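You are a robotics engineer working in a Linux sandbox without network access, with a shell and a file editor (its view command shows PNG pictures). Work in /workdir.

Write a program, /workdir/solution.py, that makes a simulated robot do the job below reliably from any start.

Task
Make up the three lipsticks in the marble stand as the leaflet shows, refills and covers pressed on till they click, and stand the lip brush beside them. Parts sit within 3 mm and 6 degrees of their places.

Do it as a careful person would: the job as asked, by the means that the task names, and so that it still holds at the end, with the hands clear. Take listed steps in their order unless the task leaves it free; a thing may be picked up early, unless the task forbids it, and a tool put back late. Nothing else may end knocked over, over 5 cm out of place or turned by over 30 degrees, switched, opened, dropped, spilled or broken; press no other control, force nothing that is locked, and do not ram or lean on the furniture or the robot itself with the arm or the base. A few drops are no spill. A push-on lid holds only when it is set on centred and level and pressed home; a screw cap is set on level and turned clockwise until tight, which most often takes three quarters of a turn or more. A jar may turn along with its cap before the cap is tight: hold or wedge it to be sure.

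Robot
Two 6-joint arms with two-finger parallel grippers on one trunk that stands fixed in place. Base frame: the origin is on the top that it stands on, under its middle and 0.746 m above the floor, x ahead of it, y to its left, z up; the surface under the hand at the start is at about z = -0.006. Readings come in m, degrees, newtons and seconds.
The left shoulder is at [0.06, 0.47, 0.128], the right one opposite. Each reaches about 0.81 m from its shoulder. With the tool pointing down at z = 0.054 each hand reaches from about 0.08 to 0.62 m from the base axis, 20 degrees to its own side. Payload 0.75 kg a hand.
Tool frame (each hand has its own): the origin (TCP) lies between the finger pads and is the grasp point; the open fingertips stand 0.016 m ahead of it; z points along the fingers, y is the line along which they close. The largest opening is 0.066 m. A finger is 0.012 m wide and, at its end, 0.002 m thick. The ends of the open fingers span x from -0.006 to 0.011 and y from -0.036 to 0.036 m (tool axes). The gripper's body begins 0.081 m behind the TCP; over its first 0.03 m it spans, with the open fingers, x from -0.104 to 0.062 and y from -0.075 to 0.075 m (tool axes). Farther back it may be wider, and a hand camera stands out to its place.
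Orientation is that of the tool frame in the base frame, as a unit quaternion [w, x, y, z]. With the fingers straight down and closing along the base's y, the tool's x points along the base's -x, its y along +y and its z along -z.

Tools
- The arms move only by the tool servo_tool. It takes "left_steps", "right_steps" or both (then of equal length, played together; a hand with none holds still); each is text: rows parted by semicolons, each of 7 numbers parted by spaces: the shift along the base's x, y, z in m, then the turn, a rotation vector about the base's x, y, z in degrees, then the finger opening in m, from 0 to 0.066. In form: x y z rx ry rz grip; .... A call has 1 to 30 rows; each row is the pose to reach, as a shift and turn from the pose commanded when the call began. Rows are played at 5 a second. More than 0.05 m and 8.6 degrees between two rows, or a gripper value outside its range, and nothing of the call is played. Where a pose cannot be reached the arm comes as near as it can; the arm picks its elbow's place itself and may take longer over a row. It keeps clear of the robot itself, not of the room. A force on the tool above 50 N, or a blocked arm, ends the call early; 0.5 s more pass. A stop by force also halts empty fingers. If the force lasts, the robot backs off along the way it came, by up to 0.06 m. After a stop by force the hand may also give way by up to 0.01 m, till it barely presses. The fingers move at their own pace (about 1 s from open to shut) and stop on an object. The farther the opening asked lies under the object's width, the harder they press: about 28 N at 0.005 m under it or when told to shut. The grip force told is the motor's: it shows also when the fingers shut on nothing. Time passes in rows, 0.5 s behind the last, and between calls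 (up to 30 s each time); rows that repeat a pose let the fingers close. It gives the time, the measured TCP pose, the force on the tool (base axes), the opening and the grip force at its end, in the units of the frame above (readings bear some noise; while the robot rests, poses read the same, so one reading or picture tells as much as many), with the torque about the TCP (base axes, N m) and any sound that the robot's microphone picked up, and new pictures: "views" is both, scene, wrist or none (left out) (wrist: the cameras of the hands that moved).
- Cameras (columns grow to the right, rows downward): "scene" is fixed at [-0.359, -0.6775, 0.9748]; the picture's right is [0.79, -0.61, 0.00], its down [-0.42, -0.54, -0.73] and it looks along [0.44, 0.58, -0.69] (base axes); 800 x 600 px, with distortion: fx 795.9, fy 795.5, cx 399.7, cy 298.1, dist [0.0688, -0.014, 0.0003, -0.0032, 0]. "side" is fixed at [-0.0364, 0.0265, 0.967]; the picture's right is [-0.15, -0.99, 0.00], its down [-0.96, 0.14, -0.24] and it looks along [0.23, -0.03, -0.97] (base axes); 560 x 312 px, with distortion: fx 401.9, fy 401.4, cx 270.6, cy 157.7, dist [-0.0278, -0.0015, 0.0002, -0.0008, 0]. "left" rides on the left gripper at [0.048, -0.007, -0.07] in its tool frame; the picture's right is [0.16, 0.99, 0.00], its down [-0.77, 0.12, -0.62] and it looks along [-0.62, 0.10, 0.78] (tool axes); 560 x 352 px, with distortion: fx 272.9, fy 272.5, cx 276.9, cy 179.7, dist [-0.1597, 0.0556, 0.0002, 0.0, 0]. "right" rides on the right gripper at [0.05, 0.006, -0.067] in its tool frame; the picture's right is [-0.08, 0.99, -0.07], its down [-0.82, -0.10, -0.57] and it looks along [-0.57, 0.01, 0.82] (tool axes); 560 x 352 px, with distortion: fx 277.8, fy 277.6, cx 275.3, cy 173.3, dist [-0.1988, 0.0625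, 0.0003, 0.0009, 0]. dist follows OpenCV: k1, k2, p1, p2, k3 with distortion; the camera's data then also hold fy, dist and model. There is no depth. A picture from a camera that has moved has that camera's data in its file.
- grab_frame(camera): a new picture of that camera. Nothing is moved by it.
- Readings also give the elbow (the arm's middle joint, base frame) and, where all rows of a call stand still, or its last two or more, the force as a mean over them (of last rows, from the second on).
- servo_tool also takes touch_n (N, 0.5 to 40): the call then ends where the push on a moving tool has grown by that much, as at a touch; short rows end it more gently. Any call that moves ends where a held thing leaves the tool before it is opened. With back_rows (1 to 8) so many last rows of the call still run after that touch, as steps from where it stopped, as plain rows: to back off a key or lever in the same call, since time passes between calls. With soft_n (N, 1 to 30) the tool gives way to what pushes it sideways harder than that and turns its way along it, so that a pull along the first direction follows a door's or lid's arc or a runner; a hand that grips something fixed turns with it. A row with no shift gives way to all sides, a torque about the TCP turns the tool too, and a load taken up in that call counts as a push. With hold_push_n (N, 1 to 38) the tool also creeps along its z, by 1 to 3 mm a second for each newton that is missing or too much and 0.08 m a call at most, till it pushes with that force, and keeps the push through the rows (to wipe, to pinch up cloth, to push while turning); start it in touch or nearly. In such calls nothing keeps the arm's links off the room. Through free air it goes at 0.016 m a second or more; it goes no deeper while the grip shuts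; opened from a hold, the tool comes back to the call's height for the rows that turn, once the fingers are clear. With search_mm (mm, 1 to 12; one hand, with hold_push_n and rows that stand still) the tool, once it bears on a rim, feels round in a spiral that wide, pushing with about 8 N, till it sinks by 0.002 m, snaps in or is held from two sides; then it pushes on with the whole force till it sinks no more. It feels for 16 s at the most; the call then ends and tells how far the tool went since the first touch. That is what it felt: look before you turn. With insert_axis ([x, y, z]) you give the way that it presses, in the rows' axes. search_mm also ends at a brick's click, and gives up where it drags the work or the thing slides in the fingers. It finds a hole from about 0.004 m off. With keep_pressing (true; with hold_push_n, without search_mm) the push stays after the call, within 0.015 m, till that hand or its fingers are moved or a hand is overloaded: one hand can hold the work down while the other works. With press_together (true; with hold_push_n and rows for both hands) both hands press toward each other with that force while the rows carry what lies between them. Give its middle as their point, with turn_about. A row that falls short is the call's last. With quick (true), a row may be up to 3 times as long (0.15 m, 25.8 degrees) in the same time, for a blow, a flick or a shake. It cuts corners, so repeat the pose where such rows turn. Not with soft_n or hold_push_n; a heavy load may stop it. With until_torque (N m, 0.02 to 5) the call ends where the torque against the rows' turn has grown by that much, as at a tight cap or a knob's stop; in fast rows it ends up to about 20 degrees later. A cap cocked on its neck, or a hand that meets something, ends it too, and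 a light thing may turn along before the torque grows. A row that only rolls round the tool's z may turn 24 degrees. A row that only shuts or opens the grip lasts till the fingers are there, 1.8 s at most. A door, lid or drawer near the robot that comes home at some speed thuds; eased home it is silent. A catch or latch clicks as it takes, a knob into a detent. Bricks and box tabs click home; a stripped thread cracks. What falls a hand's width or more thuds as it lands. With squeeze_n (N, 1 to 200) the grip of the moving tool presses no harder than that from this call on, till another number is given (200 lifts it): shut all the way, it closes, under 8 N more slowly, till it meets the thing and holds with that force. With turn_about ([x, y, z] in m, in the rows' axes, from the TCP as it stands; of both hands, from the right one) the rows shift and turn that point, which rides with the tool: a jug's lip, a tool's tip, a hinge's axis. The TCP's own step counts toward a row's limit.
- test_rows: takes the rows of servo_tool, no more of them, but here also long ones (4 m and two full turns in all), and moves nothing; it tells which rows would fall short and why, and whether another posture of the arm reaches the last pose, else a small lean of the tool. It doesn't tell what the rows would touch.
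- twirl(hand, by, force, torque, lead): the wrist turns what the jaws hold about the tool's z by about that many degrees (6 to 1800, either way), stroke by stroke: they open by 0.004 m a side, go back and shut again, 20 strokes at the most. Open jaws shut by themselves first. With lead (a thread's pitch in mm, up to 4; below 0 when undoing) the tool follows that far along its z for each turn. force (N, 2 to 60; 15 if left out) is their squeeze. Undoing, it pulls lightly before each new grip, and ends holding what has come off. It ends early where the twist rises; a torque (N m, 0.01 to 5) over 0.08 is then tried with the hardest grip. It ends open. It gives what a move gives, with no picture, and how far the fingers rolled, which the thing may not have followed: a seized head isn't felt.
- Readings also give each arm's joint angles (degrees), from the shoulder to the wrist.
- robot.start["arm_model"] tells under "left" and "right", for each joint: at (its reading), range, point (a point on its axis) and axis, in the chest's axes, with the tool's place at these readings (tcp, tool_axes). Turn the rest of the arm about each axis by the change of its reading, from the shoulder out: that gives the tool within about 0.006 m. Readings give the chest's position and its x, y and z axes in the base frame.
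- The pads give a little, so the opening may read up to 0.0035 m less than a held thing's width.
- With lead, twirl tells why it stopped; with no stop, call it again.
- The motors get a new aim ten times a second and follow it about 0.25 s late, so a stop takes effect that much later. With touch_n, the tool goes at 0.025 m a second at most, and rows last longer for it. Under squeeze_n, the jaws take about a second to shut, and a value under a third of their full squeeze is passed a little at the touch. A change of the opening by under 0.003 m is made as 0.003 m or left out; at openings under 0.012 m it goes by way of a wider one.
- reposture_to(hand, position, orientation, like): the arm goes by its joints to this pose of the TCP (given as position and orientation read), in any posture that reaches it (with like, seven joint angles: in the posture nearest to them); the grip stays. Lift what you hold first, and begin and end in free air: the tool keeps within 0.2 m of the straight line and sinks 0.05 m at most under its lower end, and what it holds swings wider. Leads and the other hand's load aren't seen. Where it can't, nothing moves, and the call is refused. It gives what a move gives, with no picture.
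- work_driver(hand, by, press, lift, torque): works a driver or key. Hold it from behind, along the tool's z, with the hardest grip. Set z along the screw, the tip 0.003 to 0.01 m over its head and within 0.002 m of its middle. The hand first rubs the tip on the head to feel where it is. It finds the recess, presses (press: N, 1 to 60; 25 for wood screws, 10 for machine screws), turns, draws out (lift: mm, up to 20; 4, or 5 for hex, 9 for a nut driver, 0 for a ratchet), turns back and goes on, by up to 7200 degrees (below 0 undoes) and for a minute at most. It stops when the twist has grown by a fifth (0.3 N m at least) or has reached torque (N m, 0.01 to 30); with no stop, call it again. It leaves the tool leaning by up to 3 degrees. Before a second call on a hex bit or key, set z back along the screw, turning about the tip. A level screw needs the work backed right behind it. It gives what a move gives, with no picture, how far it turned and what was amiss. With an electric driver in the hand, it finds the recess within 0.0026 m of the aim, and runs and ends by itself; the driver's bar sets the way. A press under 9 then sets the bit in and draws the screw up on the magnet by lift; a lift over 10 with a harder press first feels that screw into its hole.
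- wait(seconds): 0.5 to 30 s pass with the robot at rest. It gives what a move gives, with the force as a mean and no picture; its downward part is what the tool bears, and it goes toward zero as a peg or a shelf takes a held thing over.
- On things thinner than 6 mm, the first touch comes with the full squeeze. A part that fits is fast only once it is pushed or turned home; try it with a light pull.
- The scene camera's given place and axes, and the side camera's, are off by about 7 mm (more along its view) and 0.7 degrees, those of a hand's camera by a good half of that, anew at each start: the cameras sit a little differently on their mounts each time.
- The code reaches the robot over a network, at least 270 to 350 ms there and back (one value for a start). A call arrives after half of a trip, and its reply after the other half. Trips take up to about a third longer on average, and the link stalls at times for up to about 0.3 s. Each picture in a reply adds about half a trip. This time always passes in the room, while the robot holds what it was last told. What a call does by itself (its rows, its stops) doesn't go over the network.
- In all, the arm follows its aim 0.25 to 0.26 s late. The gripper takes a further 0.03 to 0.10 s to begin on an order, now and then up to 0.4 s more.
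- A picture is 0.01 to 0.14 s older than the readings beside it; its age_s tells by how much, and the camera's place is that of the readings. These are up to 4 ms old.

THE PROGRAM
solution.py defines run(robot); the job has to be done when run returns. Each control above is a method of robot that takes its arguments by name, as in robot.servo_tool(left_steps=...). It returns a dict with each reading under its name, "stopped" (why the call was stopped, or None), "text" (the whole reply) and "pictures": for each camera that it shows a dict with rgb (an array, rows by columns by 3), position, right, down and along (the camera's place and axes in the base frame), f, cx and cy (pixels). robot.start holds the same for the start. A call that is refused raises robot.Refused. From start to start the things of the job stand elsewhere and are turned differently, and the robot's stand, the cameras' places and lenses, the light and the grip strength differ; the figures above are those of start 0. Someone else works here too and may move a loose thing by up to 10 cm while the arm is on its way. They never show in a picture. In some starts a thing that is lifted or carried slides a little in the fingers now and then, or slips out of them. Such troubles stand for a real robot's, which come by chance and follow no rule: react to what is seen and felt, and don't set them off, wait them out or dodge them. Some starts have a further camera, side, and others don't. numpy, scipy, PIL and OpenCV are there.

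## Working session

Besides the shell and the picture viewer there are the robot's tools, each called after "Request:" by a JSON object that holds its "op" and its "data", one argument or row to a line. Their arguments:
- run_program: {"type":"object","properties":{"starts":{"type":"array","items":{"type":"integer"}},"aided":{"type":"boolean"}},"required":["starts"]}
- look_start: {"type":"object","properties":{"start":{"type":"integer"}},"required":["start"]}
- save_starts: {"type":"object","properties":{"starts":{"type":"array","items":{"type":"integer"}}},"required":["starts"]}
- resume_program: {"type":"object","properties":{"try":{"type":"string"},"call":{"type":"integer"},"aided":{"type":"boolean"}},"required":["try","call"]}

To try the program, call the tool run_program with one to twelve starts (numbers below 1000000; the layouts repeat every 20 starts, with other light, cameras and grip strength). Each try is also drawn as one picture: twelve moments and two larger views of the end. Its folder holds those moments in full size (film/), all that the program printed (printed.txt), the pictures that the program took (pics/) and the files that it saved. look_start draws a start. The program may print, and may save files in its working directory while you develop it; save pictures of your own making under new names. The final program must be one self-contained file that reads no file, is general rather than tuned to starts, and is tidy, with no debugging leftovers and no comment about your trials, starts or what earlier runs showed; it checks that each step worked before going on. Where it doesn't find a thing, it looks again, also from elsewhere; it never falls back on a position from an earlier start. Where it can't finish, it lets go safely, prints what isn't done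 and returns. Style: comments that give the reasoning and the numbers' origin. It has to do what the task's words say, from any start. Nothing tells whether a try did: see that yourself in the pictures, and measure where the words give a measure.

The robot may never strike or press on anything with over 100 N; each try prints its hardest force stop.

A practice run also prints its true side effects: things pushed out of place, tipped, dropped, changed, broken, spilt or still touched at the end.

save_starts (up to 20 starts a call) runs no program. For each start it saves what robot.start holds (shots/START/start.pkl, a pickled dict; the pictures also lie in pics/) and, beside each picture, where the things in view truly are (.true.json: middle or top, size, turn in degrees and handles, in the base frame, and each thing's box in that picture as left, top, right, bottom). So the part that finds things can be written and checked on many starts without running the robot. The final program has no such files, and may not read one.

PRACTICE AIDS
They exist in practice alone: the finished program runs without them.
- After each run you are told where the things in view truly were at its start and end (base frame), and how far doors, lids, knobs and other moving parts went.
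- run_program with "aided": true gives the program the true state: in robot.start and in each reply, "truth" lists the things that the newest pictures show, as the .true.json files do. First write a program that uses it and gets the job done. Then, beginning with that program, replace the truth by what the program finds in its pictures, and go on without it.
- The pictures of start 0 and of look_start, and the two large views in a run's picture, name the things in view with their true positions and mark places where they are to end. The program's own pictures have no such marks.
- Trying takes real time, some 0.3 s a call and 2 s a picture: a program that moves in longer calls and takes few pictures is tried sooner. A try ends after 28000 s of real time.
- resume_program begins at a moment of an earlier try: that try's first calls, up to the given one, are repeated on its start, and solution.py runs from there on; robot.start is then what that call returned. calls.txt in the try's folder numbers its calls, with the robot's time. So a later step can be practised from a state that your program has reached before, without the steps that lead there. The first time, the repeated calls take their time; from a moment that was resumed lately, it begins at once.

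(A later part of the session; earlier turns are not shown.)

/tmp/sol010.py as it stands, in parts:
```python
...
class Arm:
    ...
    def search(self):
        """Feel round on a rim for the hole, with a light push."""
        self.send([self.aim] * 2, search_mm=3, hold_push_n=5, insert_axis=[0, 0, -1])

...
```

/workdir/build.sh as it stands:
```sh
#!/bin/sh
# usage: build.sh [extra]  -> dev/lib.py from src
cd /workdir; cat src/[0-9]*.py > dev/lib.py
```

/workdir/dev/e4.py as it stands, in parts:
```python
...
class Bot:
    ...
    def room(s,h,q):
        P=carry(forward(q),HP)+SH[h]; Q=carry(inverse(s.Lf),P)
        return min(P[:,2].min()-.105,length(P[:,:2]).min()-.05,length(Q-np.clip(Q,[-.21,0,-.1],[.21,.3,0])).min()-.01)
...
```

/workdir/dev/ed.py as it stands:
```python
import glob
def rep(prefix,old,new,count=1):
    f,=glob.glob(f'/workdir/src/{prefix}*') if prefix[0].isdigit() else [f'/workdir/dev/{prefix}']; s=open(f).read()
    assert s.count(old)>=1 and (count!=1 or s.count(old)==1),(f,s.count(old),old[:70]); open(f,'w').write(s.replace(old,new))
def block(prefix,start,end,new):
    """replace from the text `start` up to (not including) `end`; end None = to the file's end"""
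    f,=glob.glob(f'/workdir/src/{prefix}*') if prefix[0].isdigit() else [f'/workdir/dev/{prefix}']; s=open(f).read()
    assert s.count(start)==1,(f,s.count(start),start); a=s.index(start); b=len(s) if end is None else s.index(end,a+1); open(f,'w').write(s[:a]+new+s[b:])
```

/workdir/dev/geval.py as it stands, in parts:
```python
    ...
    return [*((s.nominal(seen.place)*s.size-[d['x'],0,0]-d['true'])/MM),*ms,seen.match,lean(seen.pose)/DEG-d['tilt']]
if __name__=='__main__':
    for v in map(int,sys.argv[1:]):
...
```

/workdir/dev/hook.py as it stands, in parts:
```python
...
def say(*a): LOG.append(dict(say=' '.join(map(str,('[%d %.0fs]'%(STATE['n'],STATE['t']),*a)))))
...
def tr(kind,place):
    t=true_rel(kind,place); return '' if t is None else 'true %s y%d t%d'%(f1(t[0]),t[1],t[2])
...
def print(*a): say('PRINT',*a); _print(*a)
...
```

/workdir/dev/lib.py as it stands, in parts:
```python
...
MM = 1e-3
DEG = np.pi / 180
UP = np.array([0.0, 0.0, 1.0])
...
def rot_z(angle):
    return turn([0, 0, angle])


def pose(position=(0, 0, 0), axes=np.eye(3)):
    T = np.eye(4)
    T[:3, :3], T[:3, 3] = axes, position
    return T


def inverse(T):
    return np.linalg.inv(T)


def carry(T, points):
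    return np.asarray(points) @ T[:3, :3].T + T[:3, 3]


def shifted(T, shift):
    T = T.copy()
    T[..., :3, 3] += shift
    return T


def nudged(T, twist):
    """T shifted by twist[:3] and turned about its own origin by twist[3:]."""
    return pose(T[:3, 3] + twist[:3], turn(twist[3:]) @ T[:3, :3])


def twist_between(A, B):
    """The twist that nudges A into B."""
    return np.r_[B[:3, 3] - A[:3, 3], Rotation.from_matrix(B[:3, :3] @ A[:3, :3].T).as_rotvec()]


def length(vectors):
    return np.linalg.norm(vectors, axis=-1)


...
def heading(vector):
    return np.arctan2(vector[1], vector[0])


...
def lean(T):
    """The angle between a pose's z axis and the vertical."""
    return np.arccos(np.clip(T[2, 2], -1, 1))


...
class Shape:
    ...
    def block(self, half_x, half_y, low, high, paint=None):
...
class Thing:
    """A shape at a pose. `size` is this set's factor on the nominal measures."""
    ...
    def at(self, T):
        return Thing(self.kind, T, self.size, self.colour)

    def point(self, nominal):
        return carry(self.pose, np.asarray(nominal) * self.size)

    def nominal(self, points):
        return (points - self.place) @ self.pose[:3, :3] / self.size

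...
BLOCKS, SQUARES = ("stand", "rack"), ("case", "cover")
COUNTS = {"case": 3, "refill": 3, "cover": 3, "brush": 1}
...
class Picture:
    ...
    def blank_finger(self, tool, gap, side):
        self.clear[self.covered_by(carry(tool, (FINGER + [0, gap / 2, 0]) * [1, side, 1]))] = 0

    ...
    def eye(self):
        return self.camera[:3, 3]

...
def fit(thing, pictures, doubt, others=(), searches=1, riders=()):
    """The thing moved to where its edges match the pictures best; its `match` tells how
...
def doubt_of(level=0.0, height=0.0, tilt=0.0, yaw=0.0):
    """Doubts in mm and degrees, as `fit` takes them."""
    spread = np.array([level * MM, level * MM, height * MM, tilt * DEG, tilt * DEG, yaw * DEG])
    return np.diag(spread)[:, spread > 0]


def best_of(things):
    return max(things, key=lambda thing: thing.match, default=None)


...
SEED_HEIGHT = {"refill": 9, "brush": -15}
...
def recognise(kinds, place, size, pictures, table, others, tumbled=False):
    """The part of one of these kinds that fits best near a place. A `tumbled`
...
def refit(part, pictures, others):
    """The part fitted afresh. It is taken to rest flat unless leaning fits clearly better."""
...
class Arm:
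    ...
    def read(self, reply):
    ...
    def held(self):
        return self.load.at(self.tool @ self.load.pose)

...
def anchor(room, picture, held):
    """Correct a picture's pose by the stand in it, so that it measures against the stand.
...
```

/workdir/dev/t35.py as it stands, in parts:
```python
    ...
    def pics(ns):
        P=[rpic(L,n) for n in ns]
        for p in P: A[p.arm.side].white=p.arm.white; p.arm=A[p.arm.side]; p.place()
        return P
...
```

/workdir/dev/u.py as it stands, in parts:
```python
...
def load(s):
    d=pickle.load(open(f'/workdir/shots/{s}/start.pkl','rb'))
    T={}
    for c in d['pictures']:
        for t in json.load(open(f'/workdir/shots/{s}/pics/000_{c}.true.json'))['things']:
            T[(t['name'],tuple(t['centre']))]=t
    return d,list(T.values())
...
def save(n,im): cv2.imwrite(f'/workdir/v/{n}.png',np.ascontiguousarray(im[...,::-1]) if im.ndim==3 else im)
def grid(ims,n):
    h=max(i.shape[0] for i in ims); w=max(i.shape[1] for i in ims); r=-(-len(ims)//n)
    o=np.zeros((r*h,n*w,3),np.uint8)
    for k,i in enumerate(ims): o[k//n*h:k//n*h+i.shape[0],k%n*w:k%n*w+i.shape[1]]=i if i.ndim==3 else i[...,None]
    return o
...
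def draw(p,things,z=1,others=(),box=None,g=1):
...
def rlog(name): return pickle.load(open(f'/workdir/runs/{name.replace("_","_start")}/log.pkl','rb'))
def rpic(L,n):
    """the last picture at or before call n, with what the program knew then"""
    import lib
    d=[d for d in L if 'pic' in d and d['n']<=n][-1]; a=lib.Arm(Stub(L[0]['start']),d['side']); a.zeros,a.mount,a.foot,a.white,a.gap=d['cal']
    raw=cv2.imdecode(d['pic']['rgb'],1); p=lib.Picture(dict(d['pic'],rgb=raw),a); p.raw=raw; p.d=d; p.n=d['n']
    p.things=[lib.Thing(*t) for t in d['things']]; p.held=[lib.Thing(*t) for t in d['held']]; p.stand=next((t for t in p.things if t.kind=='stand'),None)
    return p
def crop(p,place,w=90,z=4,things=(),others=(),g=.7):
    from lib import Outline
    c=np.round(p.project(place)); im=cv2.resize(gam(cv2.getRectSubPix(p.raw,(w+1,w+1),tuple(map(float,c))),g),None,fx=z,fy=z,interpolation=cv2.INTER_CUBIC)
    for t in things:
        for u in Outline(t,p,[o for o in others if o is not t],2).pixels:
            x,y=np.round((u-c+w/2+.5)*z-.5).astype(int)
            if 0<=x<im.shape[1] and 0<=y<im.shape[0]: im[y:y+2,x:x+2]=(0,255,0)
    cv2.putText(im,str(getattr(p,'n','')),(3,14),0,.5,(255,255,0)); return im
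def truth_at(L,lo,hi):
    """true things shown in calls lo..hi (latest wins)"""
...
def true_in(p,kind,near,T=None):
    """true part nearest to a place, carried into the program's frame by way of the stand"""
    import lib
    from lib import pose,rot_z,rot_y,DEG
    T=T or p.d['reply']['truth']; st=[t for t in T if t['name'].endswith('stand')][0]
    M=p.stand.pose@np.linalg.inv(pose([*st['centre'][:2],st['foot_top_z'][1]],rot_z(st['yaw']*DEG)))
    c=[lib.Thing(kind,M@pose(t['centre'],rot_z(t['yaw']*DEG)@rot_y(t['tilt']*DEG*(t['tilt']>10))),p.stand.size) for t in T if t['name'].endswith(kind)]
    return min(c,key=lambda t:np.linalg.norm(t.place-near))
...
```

```bash
cd /workdir/dev; export OMP_NUM_THREADS=1 OPENBLAS_NUM_THREADS=1; cat > t45.py <<'E'
from u import *
from lib import *
import sys
np.set_printoptions(precision=1)
for run in sys.argv[1:]:
    L=[d for d in rlog(run) if 'n' in d]
    for i,d in enumerate(L):
        if d['stack'][-1:] and 'press_from_above' in d['stack'] and 'set_fingers' in d['stack'] and 'draw_off' not in d['stack'] and d['reply'][d['side']+'_finger_gap']<.005:
            pic=[e for e in L[:i] if 'pic' in e][-1]; c=min((Thing(*t) for t in pic['things'] if t[0]=='cover'),key=lambda t:length(t.place-d['tool'][:3,3]))
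            seq=[L[i-1],d]+list(itertools.takewhile(lambda e:'draw_off' not in e['stack'],L[i+1:]))
            T=d['tool']; R=rot_z(heading(T[:3,1]))
            f=lambda e:str((carry(e['tool'],np.array([4,0,15.5])*MM)-c.point([0,0,.026]))@R/MM)+'F%.0f'%e['reply'][d['side']+'_force'][2]
            print(run,d['n'],d['side'],'lean %.0f'%(180-lean(T)/DEG),'yz %.2f'%T[2,1],*map(f,seq[:3]),'..',f(seq[-1]),seq[-1]['reply'].get('heard'))
E
python t45.py 019_9 019_1 019_6 019_22 $(ls ../runs | grep -E "^01[4-8]" | sed 's/_start/_/')
```

```text
019_9 832 left lean 0 yz 0.00 [0.1 0.1 5. ]F2 [-4.   2.   2.8]F5 [-6.4  1.7  2.3]F6 .. [-12.5   3.1   0.3]F38 None
019_9 855 right lean 0 yz -0.00 [0.  0.6 5.5]F2 [-0.6  0.1  3.3]F2 [-0.3  0.2  1.1]F10 .. [-1.6 -0.2  0.6]F41 None
019_1 861 left lean 0 yz 0.00 [ 1.2 -0.5  5. ]F-1 [1.9 0.5 4.9]F-0 [1.7 0.4 2.3]F6 .. [4.1 0.6 0.7]F27 snap
019_6 803 left lean 0 yz 0.00 [ 0.3 -0.8  5.6]F2 [0.9 0.  4.3]F1 [1.2 0.1 1.7]F5 .. [0.9 0.9 0.7]F7 snap
019_22 801 right lean 0 yz 0.00 [ 0.2 -1.   4.7]F1 [-0.8 -0.1  3.4]F7 [-2.1 -0.2  2.7]F11 .. [ 0.8 -0.1  1.1]F28 snap
016_10 626 left lean 0 yz 0.00 [ 0.4 -0.5  4.9]F2 [ 0.5 -0.9  3.6]F1 [-1.4  0.   2.2]F10 .. [ 0.3 -0.4  0.7]F26 snap
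016_10 709 left lean 0 yz -0.01 [-0.4 -0.4  4.2]F-2 [-0.7  0.8  7. ]F-2 [-1.   0.8  2.5]F2 .. [-0.4  0.4  0.5]F26 snap
016_10 781 left lean 0 yz 0.00 [ 0.4 -0.4  4.1]F2 [-0.  -0.9  2.6]F2 [-1.5 -0.   1.9]F10 .. [ 0.1 -0.6  0.7]F26 snap
017_34 769 right lean 0 yz -0.00 [ 0.6 -0.7  5.4]F-1 [ 1.  -0.7  5.4]F-0 [ 1.5 -0.6  2.6]F4 .. [-0.7 -1.1  0.8]F24 snap
```

```bash
cd /workdir/dev; export OMP_NUM_THREADS=1 OPENBLAS_NUM_THREADS=1; grep -n "GOOD_" ../src/45_fitting.py ../src/50_stand.py | head; cat > t46.py <<'E'
from u import *
from lib import *
import sys,re,glob,time
from multiprocessing import Pool
np.set_printoptions(precision=0)
def one(run):
    txt=open('/workdir/runs/%s/say.txt'%run.replace('_','_start')).read(); out=[]
    hits=[m for m in re.finditer(r'\[(\d+) \d+s\] inspect (?:\w+ )?(case|cover|refill|brush) \[(.*?)\] (0\.\d+)',txt) if float(m[4])<.56]
    if not hits: return out
    L=rlog(run)
    for m in hits:
        n=int(m[1]); P=[rpic(L,k) for k in [d['n'] for d in L if 'pic' in d and d['n']<=n][-3:]]; p=P[-1]
        part=min((t for t in p.things if t.kind==m[2]),key=lambda t:length(t.place-np.array(m[3].split(),float)*MM))
        others=[t for t in p.things if t is not part]; table=p.d['table']
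        seed = part.point(UP * SEED_HEIGHT.get(part.kind, 0) * MM)
        seen = best_of(filter(None, [refit(part, P, others), recognise([part.kind], seed, part.size, P, table, others)]))
        t0=time.time(); r=recognise([part.kind], part.place, part.size, P, table, others, tumbled=True)
        T=min((t for t in truth_at(L,n-10,n) if t['name'].endswith(m[2])),key=lambda t:length(t['centre']-part.place),default=None)
        f=lambda t:t and '%.2f %s l%.0f'%(t.match,t.place/MM,lean(t.pose)/DEG)
        out.append(f"{run} {n} {m[2]} {f(seen)} | {f(r)} | true {T and np.array(T['centre'])/MM} {T and T['tilt']} {'BETTER' if r and r.match>seen.match+.01 else ''}")
    return out
runs=[r.split('/')[-1].replace('_start','_') for r in sorted(glob.glob('/workdir/runs/01[3789]_*'))]
with Pool(2) as p:
    for o in p.imap(one,runs):
        for l in o: print(l,flush=True)
E
timeout 570 python t46.py
```

```text
../src/45_fitting.py:8:GOOD_BLOCK = 0.45   # a well fitted block matches 0.5 to 0.75
../src/45_fitting.py:9:GOOD_PART = 0.3     # a part 0.35 (white on pale wood) to 0.8; bare wood or an empty hole below 0.25
013_10 144 case 0.49 [293. 176.  15.] l0 | 0.49 [293. 176.  15.] l0 | true [297. 177.  15.] 0 
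013_11 146 case 0.53 [213. 192.  24.] l0 | 0.53 [213. 192.  24.] l0 | true [214. 193.  24.] 0 
013_13 151 case 0.50 [238. 183.  18.] l0 | 0.50 [238. 183.  18.] l0 | true [237. 185.  19.] 0 
013_13 589 cover 0.53 [ 358. -140.   25.] l0 | 0.53 [ 358. -140.   25.] l0 | true [ 356. -138.   25.] 0 
013_15 142 case 0.52 [383. 174.  20.] l0 | 0.52 [383. 174.  20.] l0 | true [387. 175.  21.] 0 
013_16 145 case 0.49 [165. 166.  15.] l0 | 0.49 [165. 166.  15.] l0 | true [166. 167.  16.] 0 
013_19 144 case 0.47 [201. 133.   9.] l0 | 0.47 [201. 133.   9.] l0 | true [198. 137.  10.] 0 
013_2 143 case 0.43 [434. 130.  20.] l0 | 0.43 [434. 130.  20.] l0 | true [432. 127.  20.] 0 
013_21 150 case 0.49 [301. 221.  22.] l0 | 0.49 [301. 221.  22.] l0 | true [304. 221.  21.] 0 
013_7 125 case 0.55 [168. 256.  17.] l0 | 0.55 [168. 256.  17.] l0 | true [161. 254.  17.] 0 
017_24 140 case 0.50 [201. 163.  14.] l0 | 0.49 [201. 163.  14.] l0 | true [205. 164.  15.] 0 
017_25 149 case 0.50 [181. 195.  16.] l0 | 0.50 [181. 195.  16.] l0 | true [178. 195.  16.] 0 
017_26 143 case 0.46 [271. 233.  20.] l0 | 0.46 [271. 233.  20.] l0 | true [273. 229.  21.] 0 
017_28 139 case 0.55 [289. 159.  16.] l0 | 0.55 [289. 159.  16.] l0 | true [288. 160.  16.] 0 
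017_29 137 case 0.51 [317. 150.  24.] l0 | 0.50 [317. 150.  24.] l0 | true [321. 150.  24.] 0 
017_29 230 case 0.46 [318. 151.  24.] l0 | 0.46 [318. 151.  24.] l0 | true [321. 150.  24.] 0 
017_31 151 case 0.48 [213. 192.  24.] l0 | 0.48 [213. 192.  24.] l0 | true [214. 193.  24.] 0 
017_31 789 cover 0.55 [181. -19.  65.] l0 | None | true [183. -17.  65.] 0 
017_32 142 case 0.53 [194. 227.  13.] l0 | 0.53 [194. 227.  13.] l0 | true [195. 228.  13.] 0 
017_34 142 case 0.53 [314. 150.  22.] l0 | 0.53 [314. 150.  22.] l0 | true [322. 146.  20.] 0 
017_38 146 case 0.51 [170. 234.  18.] l0 | 0.51 [170. 234.  18.] l0 | true [168. 233.  18.] 0 
017_38 285 case 0.47 [170. 230.  19.] l0 | 0.47 [170. 230.  19.] l0 | true [168. 230.  18.] 0 
018_20 141 case 0.47 [348. 153.  20.] l0 | 0.47 [348. 153.  20.] l0 | true [349. 148.  19.] 0 
018_20 360 refill 0.50 [308. -30.  25.] l0 | 0.52 [308. -30.  25.] l0 | true [307. -32.  26.] 0 BETTER
018_20 909 brush 0.30 [328. -57.   5.] l90 | 0.74 [316. -86.  20.] l90 | true [316. -89.  20.] 90 BETTER
018_25 149 case 0.50 [180. 195.  16.] l0 | 0.50 [180. 195.  16.] l0 | true [178. 195.  16.] 0 
018_27 135 case 0.46 [250. 232.  24.] l0 | 0.46 [250. 232.  24.] l0 | true [241. 231.  23.] 0 
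018_33 138 case 0.52 [238. 183.  18.] l0 | 0.52 [238. 183.  18.] l0 | true [237. 185.  19.] 0 
018_33 227 case 0.54 [238. 183.  18.] l0 | 0.53 [238. 183.  18.] l0 | true [237. 185.  19.] 0 
018_33 684 cover 0.51 [ 358. -140.   25.] l0 | 0.51 [ 358. -140.   25.] l0 | true [ 356. -138.   25.] 0 
018_35 143 case 0.53 [382. 174.  20.] l0 | 0.53 [382. 174.  20.] l0 | true [387. 175.  21.] 0 
018_35 2277 brush 0.54 [277.  60.  29.] l174 | None | true [352. -41.  21.] 90 
018_36 141 case 0.51 [165. 166.  16.] l0 | 0.51 [165. 166.  16.] l0 | true [166. 167.  16.] 0 
018_36 937 brush 0.35 [396. -57.  70.] l8 | 0.81 [397. -53.  61.] l18 | true [399. -51.  61.] 18 BETTER
018_36 1001 brush 0.34 [393. -60.  55.] l9 | 0.64 [397. -53.  61.] l18 | true [403. -58.  61.] 19 BETTER
018_39 140 case 0.52 [289. 223.  17.] l0 | 0.52 [289. 223.  17.] l0 | true [286. 226.  16.] 0 
018_39 148 case 0.45 [201. 133.  10.] l0 | 0.45 [201. 133.  10.] l0 | true [198. 137.  10.] 0 
018_39 307 case 0.48 [168. -16.  34.] l86 | 0.69 [167. -19.  27.] l45 | true [165. -16.  27.] 45 BETTER
019_1 144 case 0.45 [302. 221.  21.] l0 | 0.45 [302. 221.  21.] l0 | true [304. 221.  21.] 0 
019_11 146 case 0.54 [213. 192.  23.] l0 | 0.54 [213. 192.  23.] l0 | true [214. 193.  24.] 0 
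019_13 152 case 0.50 [237. 183.  18.] l0 | 0.50 [237. 183.  18.] l0 | true [237. 185.  19.] 0 
019_17 154 case 0.48 [369. 183.  12.] l0 | 0.48 [369. 183.  12.] l0 | true [367. 182.  12.] 0 
019_20 144 case 0.54 [347. 153.  19.] l0 | 0.54 [347. 153.  19.] l0 | true [349. 148.  19.] 0 
019_20 381 refill 0.55 [308. -29.  25.] l0 | 0.55 [308. -29.  25.] l0 | true [307. -32.  26.] 0 
019_20 581 refill 0.50 [307. -28.  25.] l0 | 0.49 [307. -28.  25.] l0 | true [307. -31.  26.] 0 
019_22 158 case 0.53 [434. 130.  20.] l0 | 0.53 [434. 130.  20.] l0 | true [432. 127.  20.] 0 
019_22 1088 brush 0.48 [ 432. -187.   11.] l76 | 0.70 [ 434. -198.    9.] l104 | true [ 430. -202.    9.] 104 BETTER
019_28 317 case 0.53 [289. 159.  16.] l0 | 0.53 [289. 159.  16.] l0 | true [288. 160.  16.] 0 
019_35 143 case 0.53 [383. 174.  20.] l0 | 0.53 [383. 174.  20.] l0 | true [387. 175.  21.] 0 
019_6 136 case 0.50 [227. 243.  22.] l0 | 0.50 [227. 243.  22.] l0 | true [228. 239.  21.] 0 
019_6 145 case 0.48 [271. 233.  21.] l0 | 0.48 [271. 233.  21.] l0 | true [273. 229.  21.] 0 
019_6 223 case 0.52 [227. 242.  21.] l0 | 0.52 [227. 242.  21.] l0 | true [228. 239.  21.] 0 
019_6 230 case 0.47 [272. 233.  21.] l0 | 0.47 [272. 233.  21.] l0 | true [273. 229.  21.] 0 
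019_9 141 case 0.51 [317. 151.  24.] l0 | 0.51 [317. 151.  24.] l0 | true [321. 150.  24.] 0 
```

```bash
cd /workdir/dev; export OMP_NUM_THREADS=1 OPENBLAS_NUM_THREADS=1; python - <<'E'
from ed import *
block('70','''    seed = part.point(UP''','''    room.loose.remove(part)
    if seen.match''','''    search = partial(recognise, [part.kind], size=part.size, pictures=pictures, table=room.table, others=others)
    seen = best_of([refit(part, pictures, others), search(part.point(UP * SEED_HEIGHT.get(part.kind, 0) * MM))])
    # Only white parts match less than this when they are fitted right. This one may lean on something.
    if seen.match < 0.56:
        seen = best_of([seen, search(part.place, tumbled=True)])
''')
E
grep -n -A3 "def best_of" ../src/*.py; grep -n "best_of(filter" ../src/*.py
cat > t47.py <<'E'
from u import *
from lib import *
import sys
L=rlog(sys.argv[1]); ims=[]
for n in map(int,sys.argv[2:]):
    for k in (n-1,n):
        p=rpic(L,k); nx=[d for d in L if d.get('n',0)>n and d.get('load') is not None][0]; h=p.held[0]; h=h.at(p.d['tools'][nx['side']][0]@nx['load'])
        w=int(.11*p.focal[0]/length(p.eye-h.place))//2*2
        ims.append(cv2.resize(crop(p,h.place-UP*.012,w,max(2,480//w),[h]),(480,480)))
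save('a',grid(ims[::2]+ims[1::2],len(ims)//2))
E
python t47.py 019_17 777 854 885
```

```text
../src/45_fitting.py:140:def best_of(things):
../src/45_fitting.py-141-    return max(things, key=lambda thing: thing.match, default=None)
```

View /workdir/v/a.png

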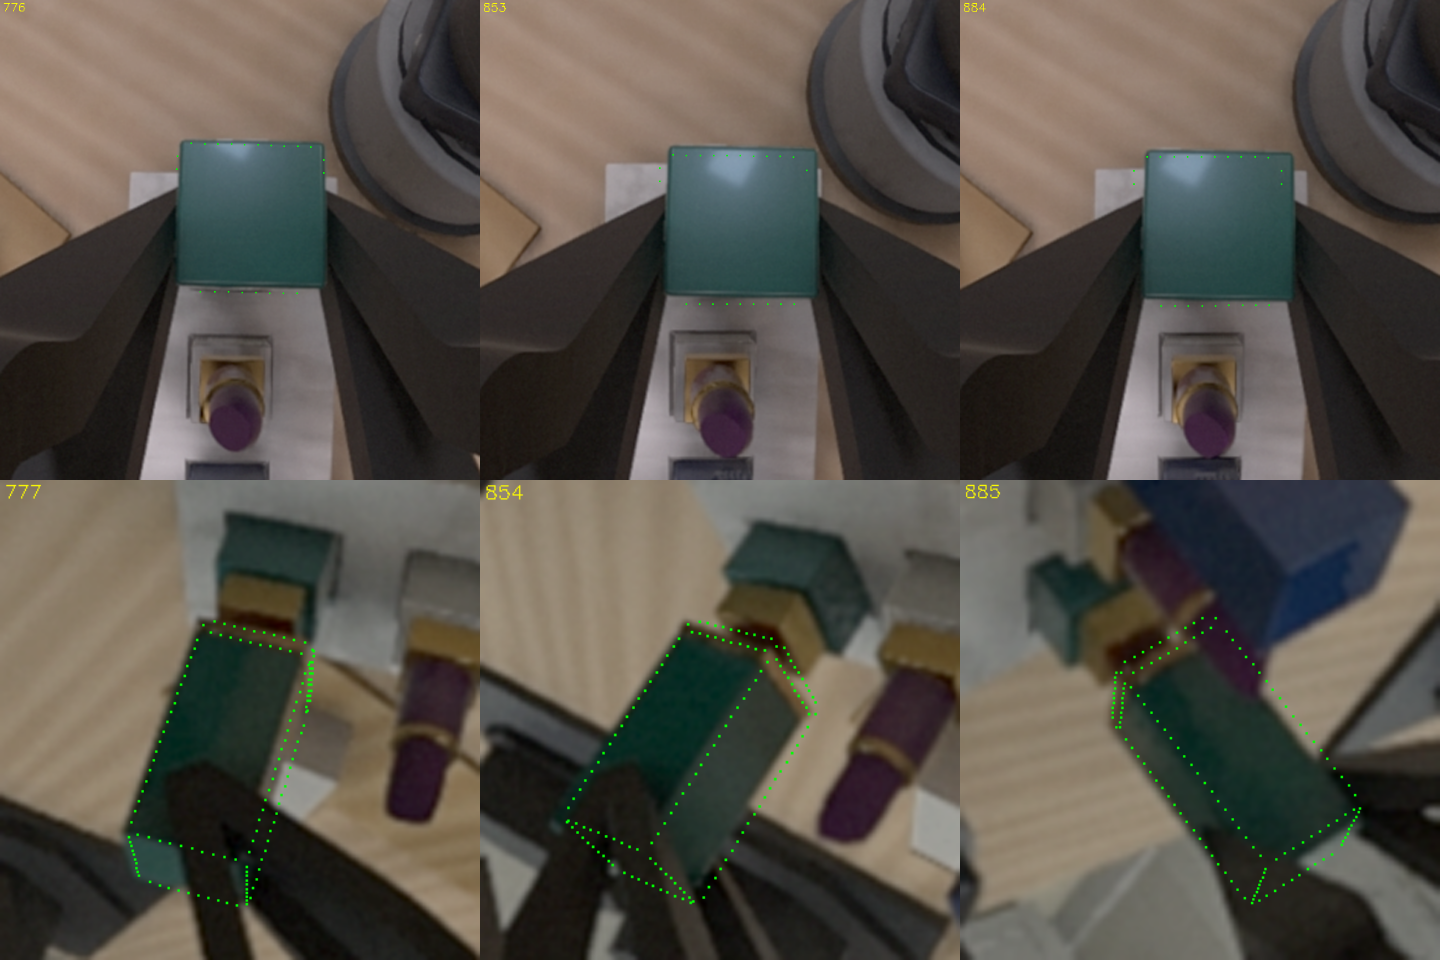

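```bash
cd /workdir/dev; export OMP_NUM_THREADS=1 OPENBLAS_NUM_THREADS=1; python - <<'E'
from ed import *
rep('45','''    return max(things, key=lambda thing: thing.match, default=None)''','''    return max(filter(None, things), key=lambda thing: thing.match, default=None)''')
E
cd ..; ./build.sh; cat src/45_fitting.py; cd dev; cat > t48.py <<'E'
from u import *
from lib import *
import sys
np.set_printoptions(precision=1)
L=rlog(sys.argv[1]); ims=[]
for n in map(int,sys.argv[2:]):
    for k in (n-1,n):
        p=rpic(L,k); h=p.held[0]; S=p.stand
        seated=[t.at(inverse(S.pose)@t.pose) for t in p.things if t.kind in COUNTS and abs(S.nominal(t.place)[1])<.001]
        seen = fit(S, [p], doubt_of(1.5, 0.7, 0.2, 0.5), [h], riders=seated)
        print(k,p.d['side'],'%.2f'%seen.match,S.nominal(seen.place)/MM,twist_between(np.eye(4),inverse(S.pose)@seen.pose)[3:]/DEG,'eye',S.nominal(p.eye)/MM)
        if k<n: ims.append(draw(p,[seen]+[t.at(seen.pose@t.pose) for t in seated],2,[h],g=.7)[:,200:900])
save('a',grid(ims[:2],2))
E
python t48.py 019_17 777 885 761 806 854
```

```text
# ---------------------------------------------------------------------------
# Fitting a shape's edges to pictures
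# ---------------------------------------------------------------------------

STEP = 0.5          # px between the samples across an edge
GOOD_BLOCK = 0.45   # a well fitted block matches 0.5 to 0.75
GOOD_PART = 0.3     # a part 0.35 (white on pale wood) to 0.8; bare wood or an empty hole below 0.25


class Outline:
    """A thing's edge points in one picture, and the contrast across each of
    them, up to `reach` pixels to either side."""

    def __init__(self, thing, picture, others, reach, pivot=None):
        self.thing, self.picture, self.others = thing, picture, others
        nominal, directions, sorts = thing.marks_seen_from(picture.eye, others)
        pixels = picture.project(thing.point(nominal))
        shown = picture.shows(pixels)
        seen, painted = shown & (sorts <= SHARP), shown & (sorts > SHARP)
        self.shades, self.paints = picture.colours(pixels[painted]) / picture.white, sorts[painted]
        self.nominal, self.pixels = nominal[seen], pixels[seen]
        points = thing.point(self.nominal)
        slopes = (picture.project(points[:, None] + 1e-5 * np.eye(3)) - self.pixels[:, None]) / 1e-5
        along = np.einsum("nk,nkj->nj", directions[seen], slopes)
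        self.across = unit(along[:, ::-1] * [1, -1])
        per_shift = np.einsum("nkj,nj->nk", slopes, self.across)
        # Pixels that each point moves across its edge for a twist about the pivot.
        self.rates = np.c_[per_shift, np.cross(points - (thing.place if pivot is None else pivot), per_shift)]
        offsets = np.arange(-reach - STEP, reach + 1.5 * STEP, STEP)
        crossing = self.pixels[:, None] + self.across[:, None] * offsets[:, None]
        one, two = (picture.colours(crossing + side * unit(along)[:, None]) for side in (-0.75, 0.75))
        colours = (one + two) / 2
        self.contrast = edge_contrast(colours[:, 2:] - colours[:, :-2], (two - one)[:, 1:-1] / 1.5,
                                      length(colours).mean(1, keepdims=True))

    def shades_beside(self):
        """Shades 2 mm outside the outline, where no known thing accounts for them."""
        eye, points = self.picture.eye, self.thing.point(self.nominal)
        aside = 2 * MM * unit(self.rates[:, :3])
        points = np.r_[points + aside, points - aside]
        for thing in (self.thing, *self.others):
            points = points[~thing.hides(eye, 3 * points - 2 * eye, MM)]
        pixels = self.picture.project(points)
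        return self.picture.colours(pixels[self.picture.shows(pixels)]) / self.picture.white


def edge_contrast(across, along, brightness):
    """How much more the colour changes across a line than along it. 1 is just
    above grain and wood stripes: per pixel, 2 grey levels and 3 % of the brightness."""
    return np.maximum(length(across) - length(along), 0) / (2 + 0.03 * brightness)


def sureness(contrast):
    """From 0 to 1, so that one glaring edge cannot outvote several plain ones."""
    return contrast ** 2 / (1 + contrast ** 2)


def nearest_edges(contrast, expected, tolerance):
    """For each point, the offset (px) of the likeliest edge, and its sureness."""
    offsets = (np.arange(contrast.shape[1]) - contrast.shape[1] // 2)[1:-1] * STEP
    before, here, after = contrast[:, :-2], contrast[:, 1:-1], contrast[:, 2:]
    likely = ((here > before) & (here >= after)) * sureness(here) * np.exp(
        -0.5 * ((offsets - expected[:, None]) / tolerance) ** 2)
    best = np.arange(len(here)), likely.argmax(1)
    bend = np.maximum(2 * here[best] - before[best] - after[best], 1e-6)
    fine = np.clip((after[best] - before[best]) / (2 * bend), -0.5, 0.5)
    return offsets[best[1]] + STEP * fine, likely[best]


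def search_edges(contrast, rates, start):
    """The step (in units of the doubt) that lays most points on edges. Random
    trials close in on it, so a nearer but wrong edge does not catch the fit."""
    chance = np.random.default_rng(0)
    rows, middle = np.arange(len(rates)), contrast.shape[1] // 2
    best = np.zeros(rates.shape[1])
    for width in (1, 0.6, 0.35, 0.2, 0.1):
        blur = max(0.7, 0.25 * width * np.median(length(rates))) / STEP
        support = gaussian_filter1d(maximum_filter1d(sureness(contrast), round(blur) | 1), blur)
        trials = best + np.r_[[0 * best], chance.normal(0, width, (300, len(best)))]
        columns = np.clip(np.rint(trials @ rates.T / STEP).astype(int) + middle, 0, 2 * middle)
        scores = support[rows, columns].mean(1) - 0.002 * ((start + trials) ** 2).sum(1)
        best = trials[scores.argmax()]
    return best


def fit(thing, pictures, doubt, others=(), searches=1, riders=()):
    """The thing moved to where its edges match the pictures best; its `match` tells how
    well. Each column of `doubt` is a twist by which it may be off. The edges of
    `riders`, whose poses are in the thing's frame, count as its own."""
    amounts = np.zeros(doubt.shape[1])
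    for stage in range(searches + 2):
        found = thing.at(nudged(thing.pose, doubt @ amounts))
        group = [found] + [rider.at(found.pose @ rider.pose) for rider in riders]
        outlines = [Outline(one, picture, [*others, *(t for t in group if t is not one)],
                            24 if stage < searches else 4, found.place)
                    for one in group for picture in pictures]
        if sum(len(o.pixels) for o in outlines) < 8:
            return found
        rates = np.concatenate([o.rates for o in outlines]) @ doubt
        contrast = np.concatenate([o.contrast for o in outlines])
        if stage < searches:
            amounts += search_edges(contrast, rates, amounts)
            continue
        # Points of one edge err together, so each counts as if it were 1 px unsure.
        step = 0 * amounts
        for tolerance in (1.5, 1.2, 0.9, 0.9):
            offsets, weights = nearest_edges(contrast, rates @ step, tolerance)
            weighted = rates.T * weights
            step = np.linalg.solve(weighted @ rates + np.eye(len(step)), weighted @ offsets - amounts)
        amounts += step
    found = thing.at(nudged(thing.pose, doubt @ amounts))
    found.edge_match = found.match = weights.mean()
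    rate_paint(found, outlines[:len(pictures)])
    return found


def rate_paint(thing, outlines):
    """Note the thing's shade, and count into its match whether its paints are
    where they belong, and not just outside its outline."""
    shades = np.concatenate([o.shades for o in outlines])
    paints = np.concatenate([o.paints for o in outlines])
    if not len(paints):
        return
    agreement = paint_likeness(shades)[paints - LACQUER, np.arange(len(paints))].mean()
    if paints.min() <= WAX:
        thing.shade = np.median(shades[paints == paints.min()], axis=0)
        beside = np.concatenate([o.shades_beside() for o in outlines])
        agreement -= 2 * paint_likeness(beside)[paints.min() - LACQUER].sum() / (len(beside) + 9)
    thing.match += (0.5 if thing.kind == "refill" else 0.25) * (agreement - thing.match)


def doubt_of(level=0.0, height=0.0, tilt=0.0, yaw=0.0):
    """Doubts in mm and degrees, as `fit` takes them."""
    spread = np.array([level * MM, level * MM, height * MM, tilt * DEG, tilt * DEG, yaw * DEG])
    return np.diag(spread)[:, spread > 0]


def best_of(things):
    return max(filter(None, things), key=lambda thing: thing.match, default=None)
776 right 0.61 [-0.7 -0.2 -0.1] [-0.2  0.  -0.1] eye [-48.9  -4.1 158.1]
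777 left 0.66 [-1.   0.8  0.3] [-0.2 -0.  -0.1] eye [-25.7 195.5 158.8]
884 right 0.58 [-0.6  0.9  1.3] [-0.3 -0.2 -0.6] eye [-55.1  -4.2 159.1]
885 left 0.65 [-1.5  0.5 -1. ] [-0.  -0.2 -0.3] eye [197.1  99.  136.8]
760 right 0.59 [-0.8 -0.2  0.4] [-0.2 -0.   0. ] eye [-47.8  -2.2 193.1]
761 left 0.66 [-1.   0.8  0.4] [-0.2  0.   0. ] eye [-25.6 195.5 158.9]
805 right 0.60 [-0.8 -0.4  0. ] [-0.3 -0.  -0.2] eye [-47.6  -7.4 157.1]
806 left 0.67 [-0.8  0.5  0. ] [-0.1 -0.1 -0.1] eye [-25.7 195.5 158.8]
853 right 0.59 [-0.7  0.4  1.8] [-0.3 -0.3 -0.6] eye [-54.6  -8.1 157.8]
854 left 0.67 [-0.4  0.6 -0.2] [-0.2 -0.1 -0.6] eye [ 83.2 172.1 122.5]
```

View /workdir/v/a.png

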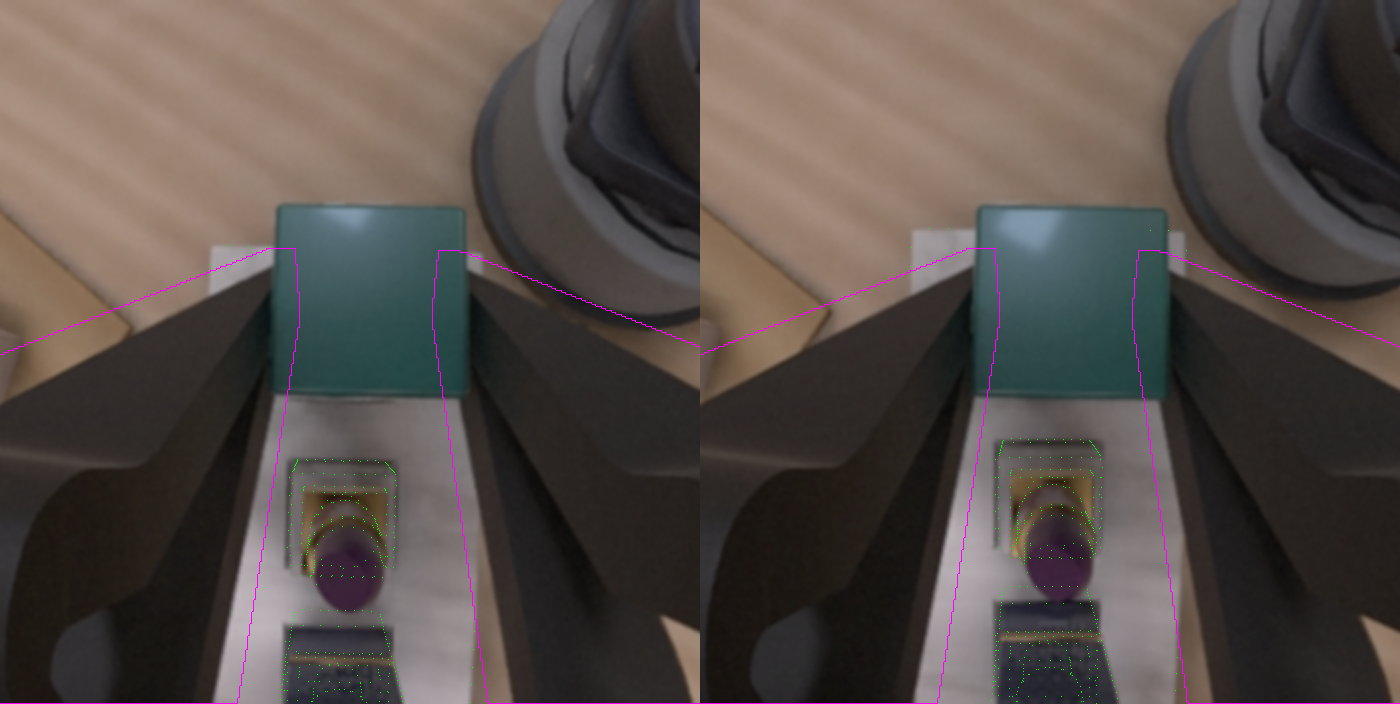

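```bash
cd /workdir/dev; export OMP_NUM_THREADS=1 OPENBLAS_NUM_THREADS=1; sed -n 40,96p ../src/10_geometry.py; cat > t49.py <<'E'
from u import *
from lib import *
import sys,glob,copy
from multiprocessing import Pool
def tool_doubt(tool,slide,swing,side,cant):
    return np.kron(np.eye(2),tool[:3,:3])*[slide*MM,side*MM,slide*MM,cant*DEG,swing*DEG,cant*DEG]
def old(load,first,tool,own_shift,P,fx):
    held=load.at(tool@load.pose); sq=held.kind in SQUARES
    seen = fit(held, P, doubt_of(0.8, 0.8, 1.2, sq), fx); slid = fit(held, P, doubt_of(3, 3, 6, 3 * sq), fx, searches=2)
    return slid if slid.edge_match > seen.edge_match + 0.06 else seen
def new(load,first,tool,own_shift,P,fx,side=.5,cant=.5,use_own=True):
    off=twist_between(first.pose,load.pose)*[1,not use_own,1,0,1,0]
    if use_own: off[1]=own_shift@tool[:3,1]
    held=load.at(tool@nudged(first.pose,off))
    seen = fit(held, P, tool_doubt(tool,.8,1.2,side,cant), fx); slid = fit(held, P, tool_doubt(tool,3,6,2*side,2*cant), fx, searches=2)
    return slid if slid.edge_match > seen.edge_match + 0.06 else seen
V=dict(old=old,new=new,tight=partial(new,side=.2,cant=.2),free=partial(new,use_own=False),loose=partial(new,side=.8,cant=1.2))
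def one(run):
    L=rlog(run); out=[]; loads=None; pics=[]
    for d in L:
        if 'say' in d and ' gap ' in d['say'] and ' of ' in d['say']: loads=None
        if 'pic' in d and 'gauge' in d['stack']: pics.append(d)
        if len(pics)==2:
            own,side=P=[rpic([L[0],e],e['n']) for e in pics]; pics=[]
            tool,gap=own.d['tools'][own.d['side']]; h=own.held[0]; S=own.stand
            if loads is None: first=h.at(inverse(tool)@h.pose); loads={k:first for k in V}; i=0
            side.blank_finger(tool, gap, np.sign(carry(inverse(tool), side.eye)[1]))
            built=[t for t in own.things if t.kind in COUNTS and abs(S.nominal(t.place)[1])<1e-5]
            fx=[t for t in own.things if t.kind not in COUNTS]+built
            class R: stand=S; seated=[t.at(inverse(S.pose)@t.pose) for t in built]
            c0=own.camera.copy(); ok=anchor(R,own,h)
            if not anchor(R,side,h): continue
            shift=carry(own.camera@inverse(c0),h.place)-h.place
            T=(own.d['reply'].get('truth') or [])+(side.d['reply'].get('truth') or [])
            try: tr=true_in(own,h.kind,h.place,T); tilt=min((t for t in T if t['name'].endswith(h.kind)),key=lambda t:length(t['centre']-h.place))['tilt']
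            except Exception: continue
            r=dict(run=run,n=side.n,kind=h.kind,i=i,ok=ok,tilt=tilt); i+=1; Rz=rot_z(heading(tool[:3,1])-np.pi/2)
            for k,f in V.items():
                s=f(loads[k],first,tool,shift,P,fx); loads[k]=s.at(inverse(tool)@s.pose)
                r[k]=np.r_[(s.place-tr.place)@Rz/MM,lean(s.pose)/DEG-tilt,s.edge_match]
            out.append(r)
    return out
if __name__=='__main__':
    runs=[r.split('/')[-1].replace('_start','_') for r in sorted(glob.glob('/workdir/runs/01[379]_*'))]
    with Pool(2) as p: R=sum(p.map(one,runs,1),[])
    pickle.dump(R,open('/tmp/t49.pkl','wb'))
E
cat > t50.py <<'E'
from u import *
np.set_printoptions(precision=2)
R=[r for r in pickle.load(open('/tmp/t49.pkl','rb')) if r['tilt']<40 and r['i']<8]
print(len(R),'own anchored',np.mean([r['ok'] for r in R]))
for kind in ('case','refill','cover','brush'):
    for k in [k for k in R[0] if isinstance(R[0][k],np.ndarray)]:
        E=np.array([r[k] for r in R if r['kind']==kind and r['i']>0]); print(kind,k.ljust(6),len(E),'rms',np.sqrt((E**2).mean(0)),'max',abs(E).max(0)[:4])
E
time python t49.py; python t50.py
```

```text
    return turn([0, 0, angle])


def pose(position=(0, 0, 0), axes=np.eye(3)):
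    T = np.eye(4)
    T[:3, :3], T[:3, 3] = axes, position
    return T


def inverse(T):
    return np.linalg.inv(T)


def carry(T, points):
    return np.asarray(points) @ T[:3, :3].T + T[:3, 3]


def shifted(T, shift):
    T = T.copy()
    T[..., :3, 3] += shift
    return T


def nudged(T, twist):
    """T shifted by twist[:3] and turned about its own origin by twist[3:]."""
    return pose(T[:3, 3] + twist[:3], turn(twist[3:]) @ T[:3, :3])


def twist_between(A, B):
    """The twist that nudges A into B."""
    return np.r_[B[:3, 3] - A[:3, 3], Rotation.from_matrix(B[:3, :3] @ A[:3, :3].T).as_rotvec()]


def length(vectors):
    return np.linalg.norm(vectors, axis=-1)


def unit(vectors):
    return vectors / np.maximum(length(vectors), 1e-12)[..., None]


def heading(vector):
    return np.arctan2(vector[1], vector[0])


def wrapped(angle):
    return (angle + np.pi) % (2 * np.pi) - np.pi


def lean(T):
    """The angle between a pose's z axis and the vertical."""
    return np.arccos(np.clip(T[2, 2], -1, 1))


def lattice(*axes):
    """All combinations of the given values, one to a row."""
    return np.stack(np.meshgrid(*axes, indexing="ij"), -1).reshape(-1, len(axes))
707 own anchored 0.9844413012729845
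case old    90 rms [0.64 0.52 0.66 0.61 0.65] max [1.81 1.35 1.85 1.31]
case new    90 rms [0.64 0.5  0.64 0.54 0.65] max [1.78 1.3  1.46 1.02]
case tight  90 rms [0.64 0.5  0.66 0.49 0.64] max [1.86 1.26 1.54 0.96]
case free   90 rms [0.63 0.51 0.64 0.55 0.65] max [1.82 1.3  1.43 1.03]
case loose  90 rms [0.64 0.52 0.65 0.6  0.65] max [1.8  1.34 1.84 1.13]
refill old    101 rms [0.61 0.56 0.71 0.83 0.64] max [1.58 1.71 2.41 2.51]
refill new    101 rms [0.62 0.57 0.72 0.67 0.64] max [1.64 1.63 2.43 2.26]
refill tight  101 rms [0.61 0.57 0.7  0.65 0.63] max [1.64 1.7  2.44 1.87]
refill free   101 rms [0.6  0.56 0.72 0.66 0.64] max [1.35 1.62 2.44 2.29]
refill loose  101 rms [0.64 0.59 0.72 0.85 0.64] max [1.84 1.84 2.4  3.51]
cover old    207 rms [0.59 0.72 0.62 0.79 0.66] max [1.84 2.1  2.59 2.66]
cover new    207 rms [0.57 0.63 0.59 0.55 0.66] max [1.86 2.06 1.72 1.61]
cover tight  207 rms [0.58 0.59 0.6  0.53 0.65] max [1.91 2.07 1.75 1.46]
cover free   207 rms [0.57 0.65 0.61 0.54 0.66] max [1.85 2.09 1.93 1.73]
cover loose  207 rms [0.56 0.66 0.6  0.69 0.66] max [1.79 2.08 1.81 2.02]
brush old    28 rms [0.62 0.62 0.84 0.51 0.7 ] max [1.45 1.58 1.52 0.83]
brush new    28 rms [0.62 0.61 0.88 0.56 0.7 ] max [1.44 1.61 1.47 1.79]
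brush tight  28 rms [0.63 0.62 0.96 0.52 0.7 ] max [1.43 1.75 1.81 1.72]
brush free   28 rms [0.62 0.61 0.88 0.56 0.7 ] max [1.44 1.65 1.53 1.69]
brush loose  28 rms [0.61 0.61 0.91 0.51 0.7 ] max [1.43 1.58 1.6  0.86]
real	1m47.637s
user	3m30.781s
sys	0m1.272s
```

```bash
cd /workdir/dev; export OMP_NUM_THREADS=1 OPENBLAS_NUM_THREADS=1; python - <<'E'
from ed import *
block('t49.py','V=dict(','def one','''def simple(load,first,tool,own_shift,P,fx,side=.3,cant=3):
    held=load.at(tool@load.pose); tool=P[0].camera@inverse(P[0].arm.mount)
    held.pose=shifted(held.pose,-carry(inverse(tool),held.place)[1]*tool[:3,1])
    seen = fit(held, P, tool_doubt(tool,.8,1.2,side,0), fx); slid = fit(held, P, doubt_of(3, 3, 6, 3*(held.kind in SQUARES)) if cant is None else tool_doubt(tool,3,6,2*side,cant), fx, searches=2)
    return slid if slid.edge_match > seen.edge_match + 0.06 else seen
V=dict(old=old,simple=simple,s5=partial(simple,side=.5),c0=partial(simple,cant=0),cN=partial(simple,cant=None))
''')
E
python t49.py; python t50.py; python - <<'E'
from u import *
np.set_printoptions(precision=1)
for r in pickle.load(open('/tmp/t49.pkl','rb')):
    if r['run']=='019_17' and 750<r['n']<900 and r['i']%3==0: print(r['n'],r['old'],r['simple'],r['cN'])
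E
```

```text
707 own anchored 0.9844413012729845
case old    90 rms [0.64 0.52 0.66 0.61 0.65] max [1.81 1.35 1.85 1.31]
case simple 90 rms [0.64 0.5  0.65 0.5  0.64] max [1.9  1.21 1.48 1.03]
case s5     90 rms [0.64 0.5  0.66 0.5  0.64] max [1.82 1.19 1.48 1.01]
case c0     90 rms [0.64 0.5  0.63 0.49 0.64] max [1.9  1.21 1.48 1.03]
case cN     90 rms [0.64 0.5  0.65 0.5  0.64] max [1.9  1.21 1.48 1.03]
refill old    101 rms [0.61 0.56 0.71 0.83 0.64] max [1.58 1.71 2.41 2.51]
refill simple 101 rms [0.61 0.57 0.7  0.71 0.64] max [1.4  1.63 2.28 3.01]
refill s5     101 rms [0.6  0.58 0.72 0.68 0.64] max [1.57 1.7  2.44 2.7 ]
refill c0     101 rms [0.6  0.58 0.7  0.63 0.64] max [1.4  1.63 2.28 1.71]
refill cN     101 rms [0.61 0.58 0.7  0.8  0.64] max [1.59 1.63 2.28 3.77]
cover old    207 rms [0.59 0.72 0.62 0.79 0.66] max [1.84 2.1  2.59 2.66]
cover simple 207 rms [0.58 0.59 0.59 0.64 0.65] max [1.92 2.08 1.77 2.67]
cover s5     207 rms [0.6  0.67 0.6  0.67 0.65] max [1.91 2.23 1.89 2.73]
cover c0     207 rms [0.59 0.6  0.61 0.55 0.64] max [1.92 2.04 2.43 1.6 ]
cover cN     207 rms [0.58 0.62 0.6  0.67 0.65] max [1.92 1.82 1.77 2.54]
brush old    28 rms [0.62 0.62 0.84 0.51 0.7 ] max [1.45 1.58 1.52 0.83]
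brush simple 28 rms [0.66 0.63 1.01 0.55 0.69] max [1.44 1.87 1.86 1.32]
brush s5     28 rms [0.65 0.62 1.   0.53 0.7 ] max [1.46 1.87 1.9  1.28]
brush c0     28 rms [0.62 0.68 0.94 0.52 0.68] max [1.44 1.87 1.86 1.09]
brush cN     28 rms [0.65 0.62 1.01 0.54 0.69] max [1.44 1.87 1.86 1.26]
756 [-0.8 -1.  -0.5 -0.1  0.8] [-0.7 -0.3 -0.4 -0.5  0.7] [-0.8 -2.2 -0.7  2.6  0.8]
788 [ 0.2 -1.2 -0.3 -0.8  0.8] [ 0.2 -0.2  0.3 -1.2  0.8] [ 0.2 -0.6  0.  -0.4  0.7]
817 [-0.7 -1.1 -0.2 -1.7  0.7] [-0.2 -0.   0.4 -1.6  0.6] [-1.2 -1.6 -0.5 -0.8  0.7]
844 [-1.4 -1.2 -0.5 -4.   0.7] [-0.1  0.8  0.7 -1.9  0.6] [-2.1 -2.  -1.  -1.4  0.7]
874 [-1.5 -0.6 -2.4 -3.9  0.6] [-0.3  0.1 -0.3 -2.6  0.6] [-2.3 -0.3 -2.6 -2.9  0.6]
```

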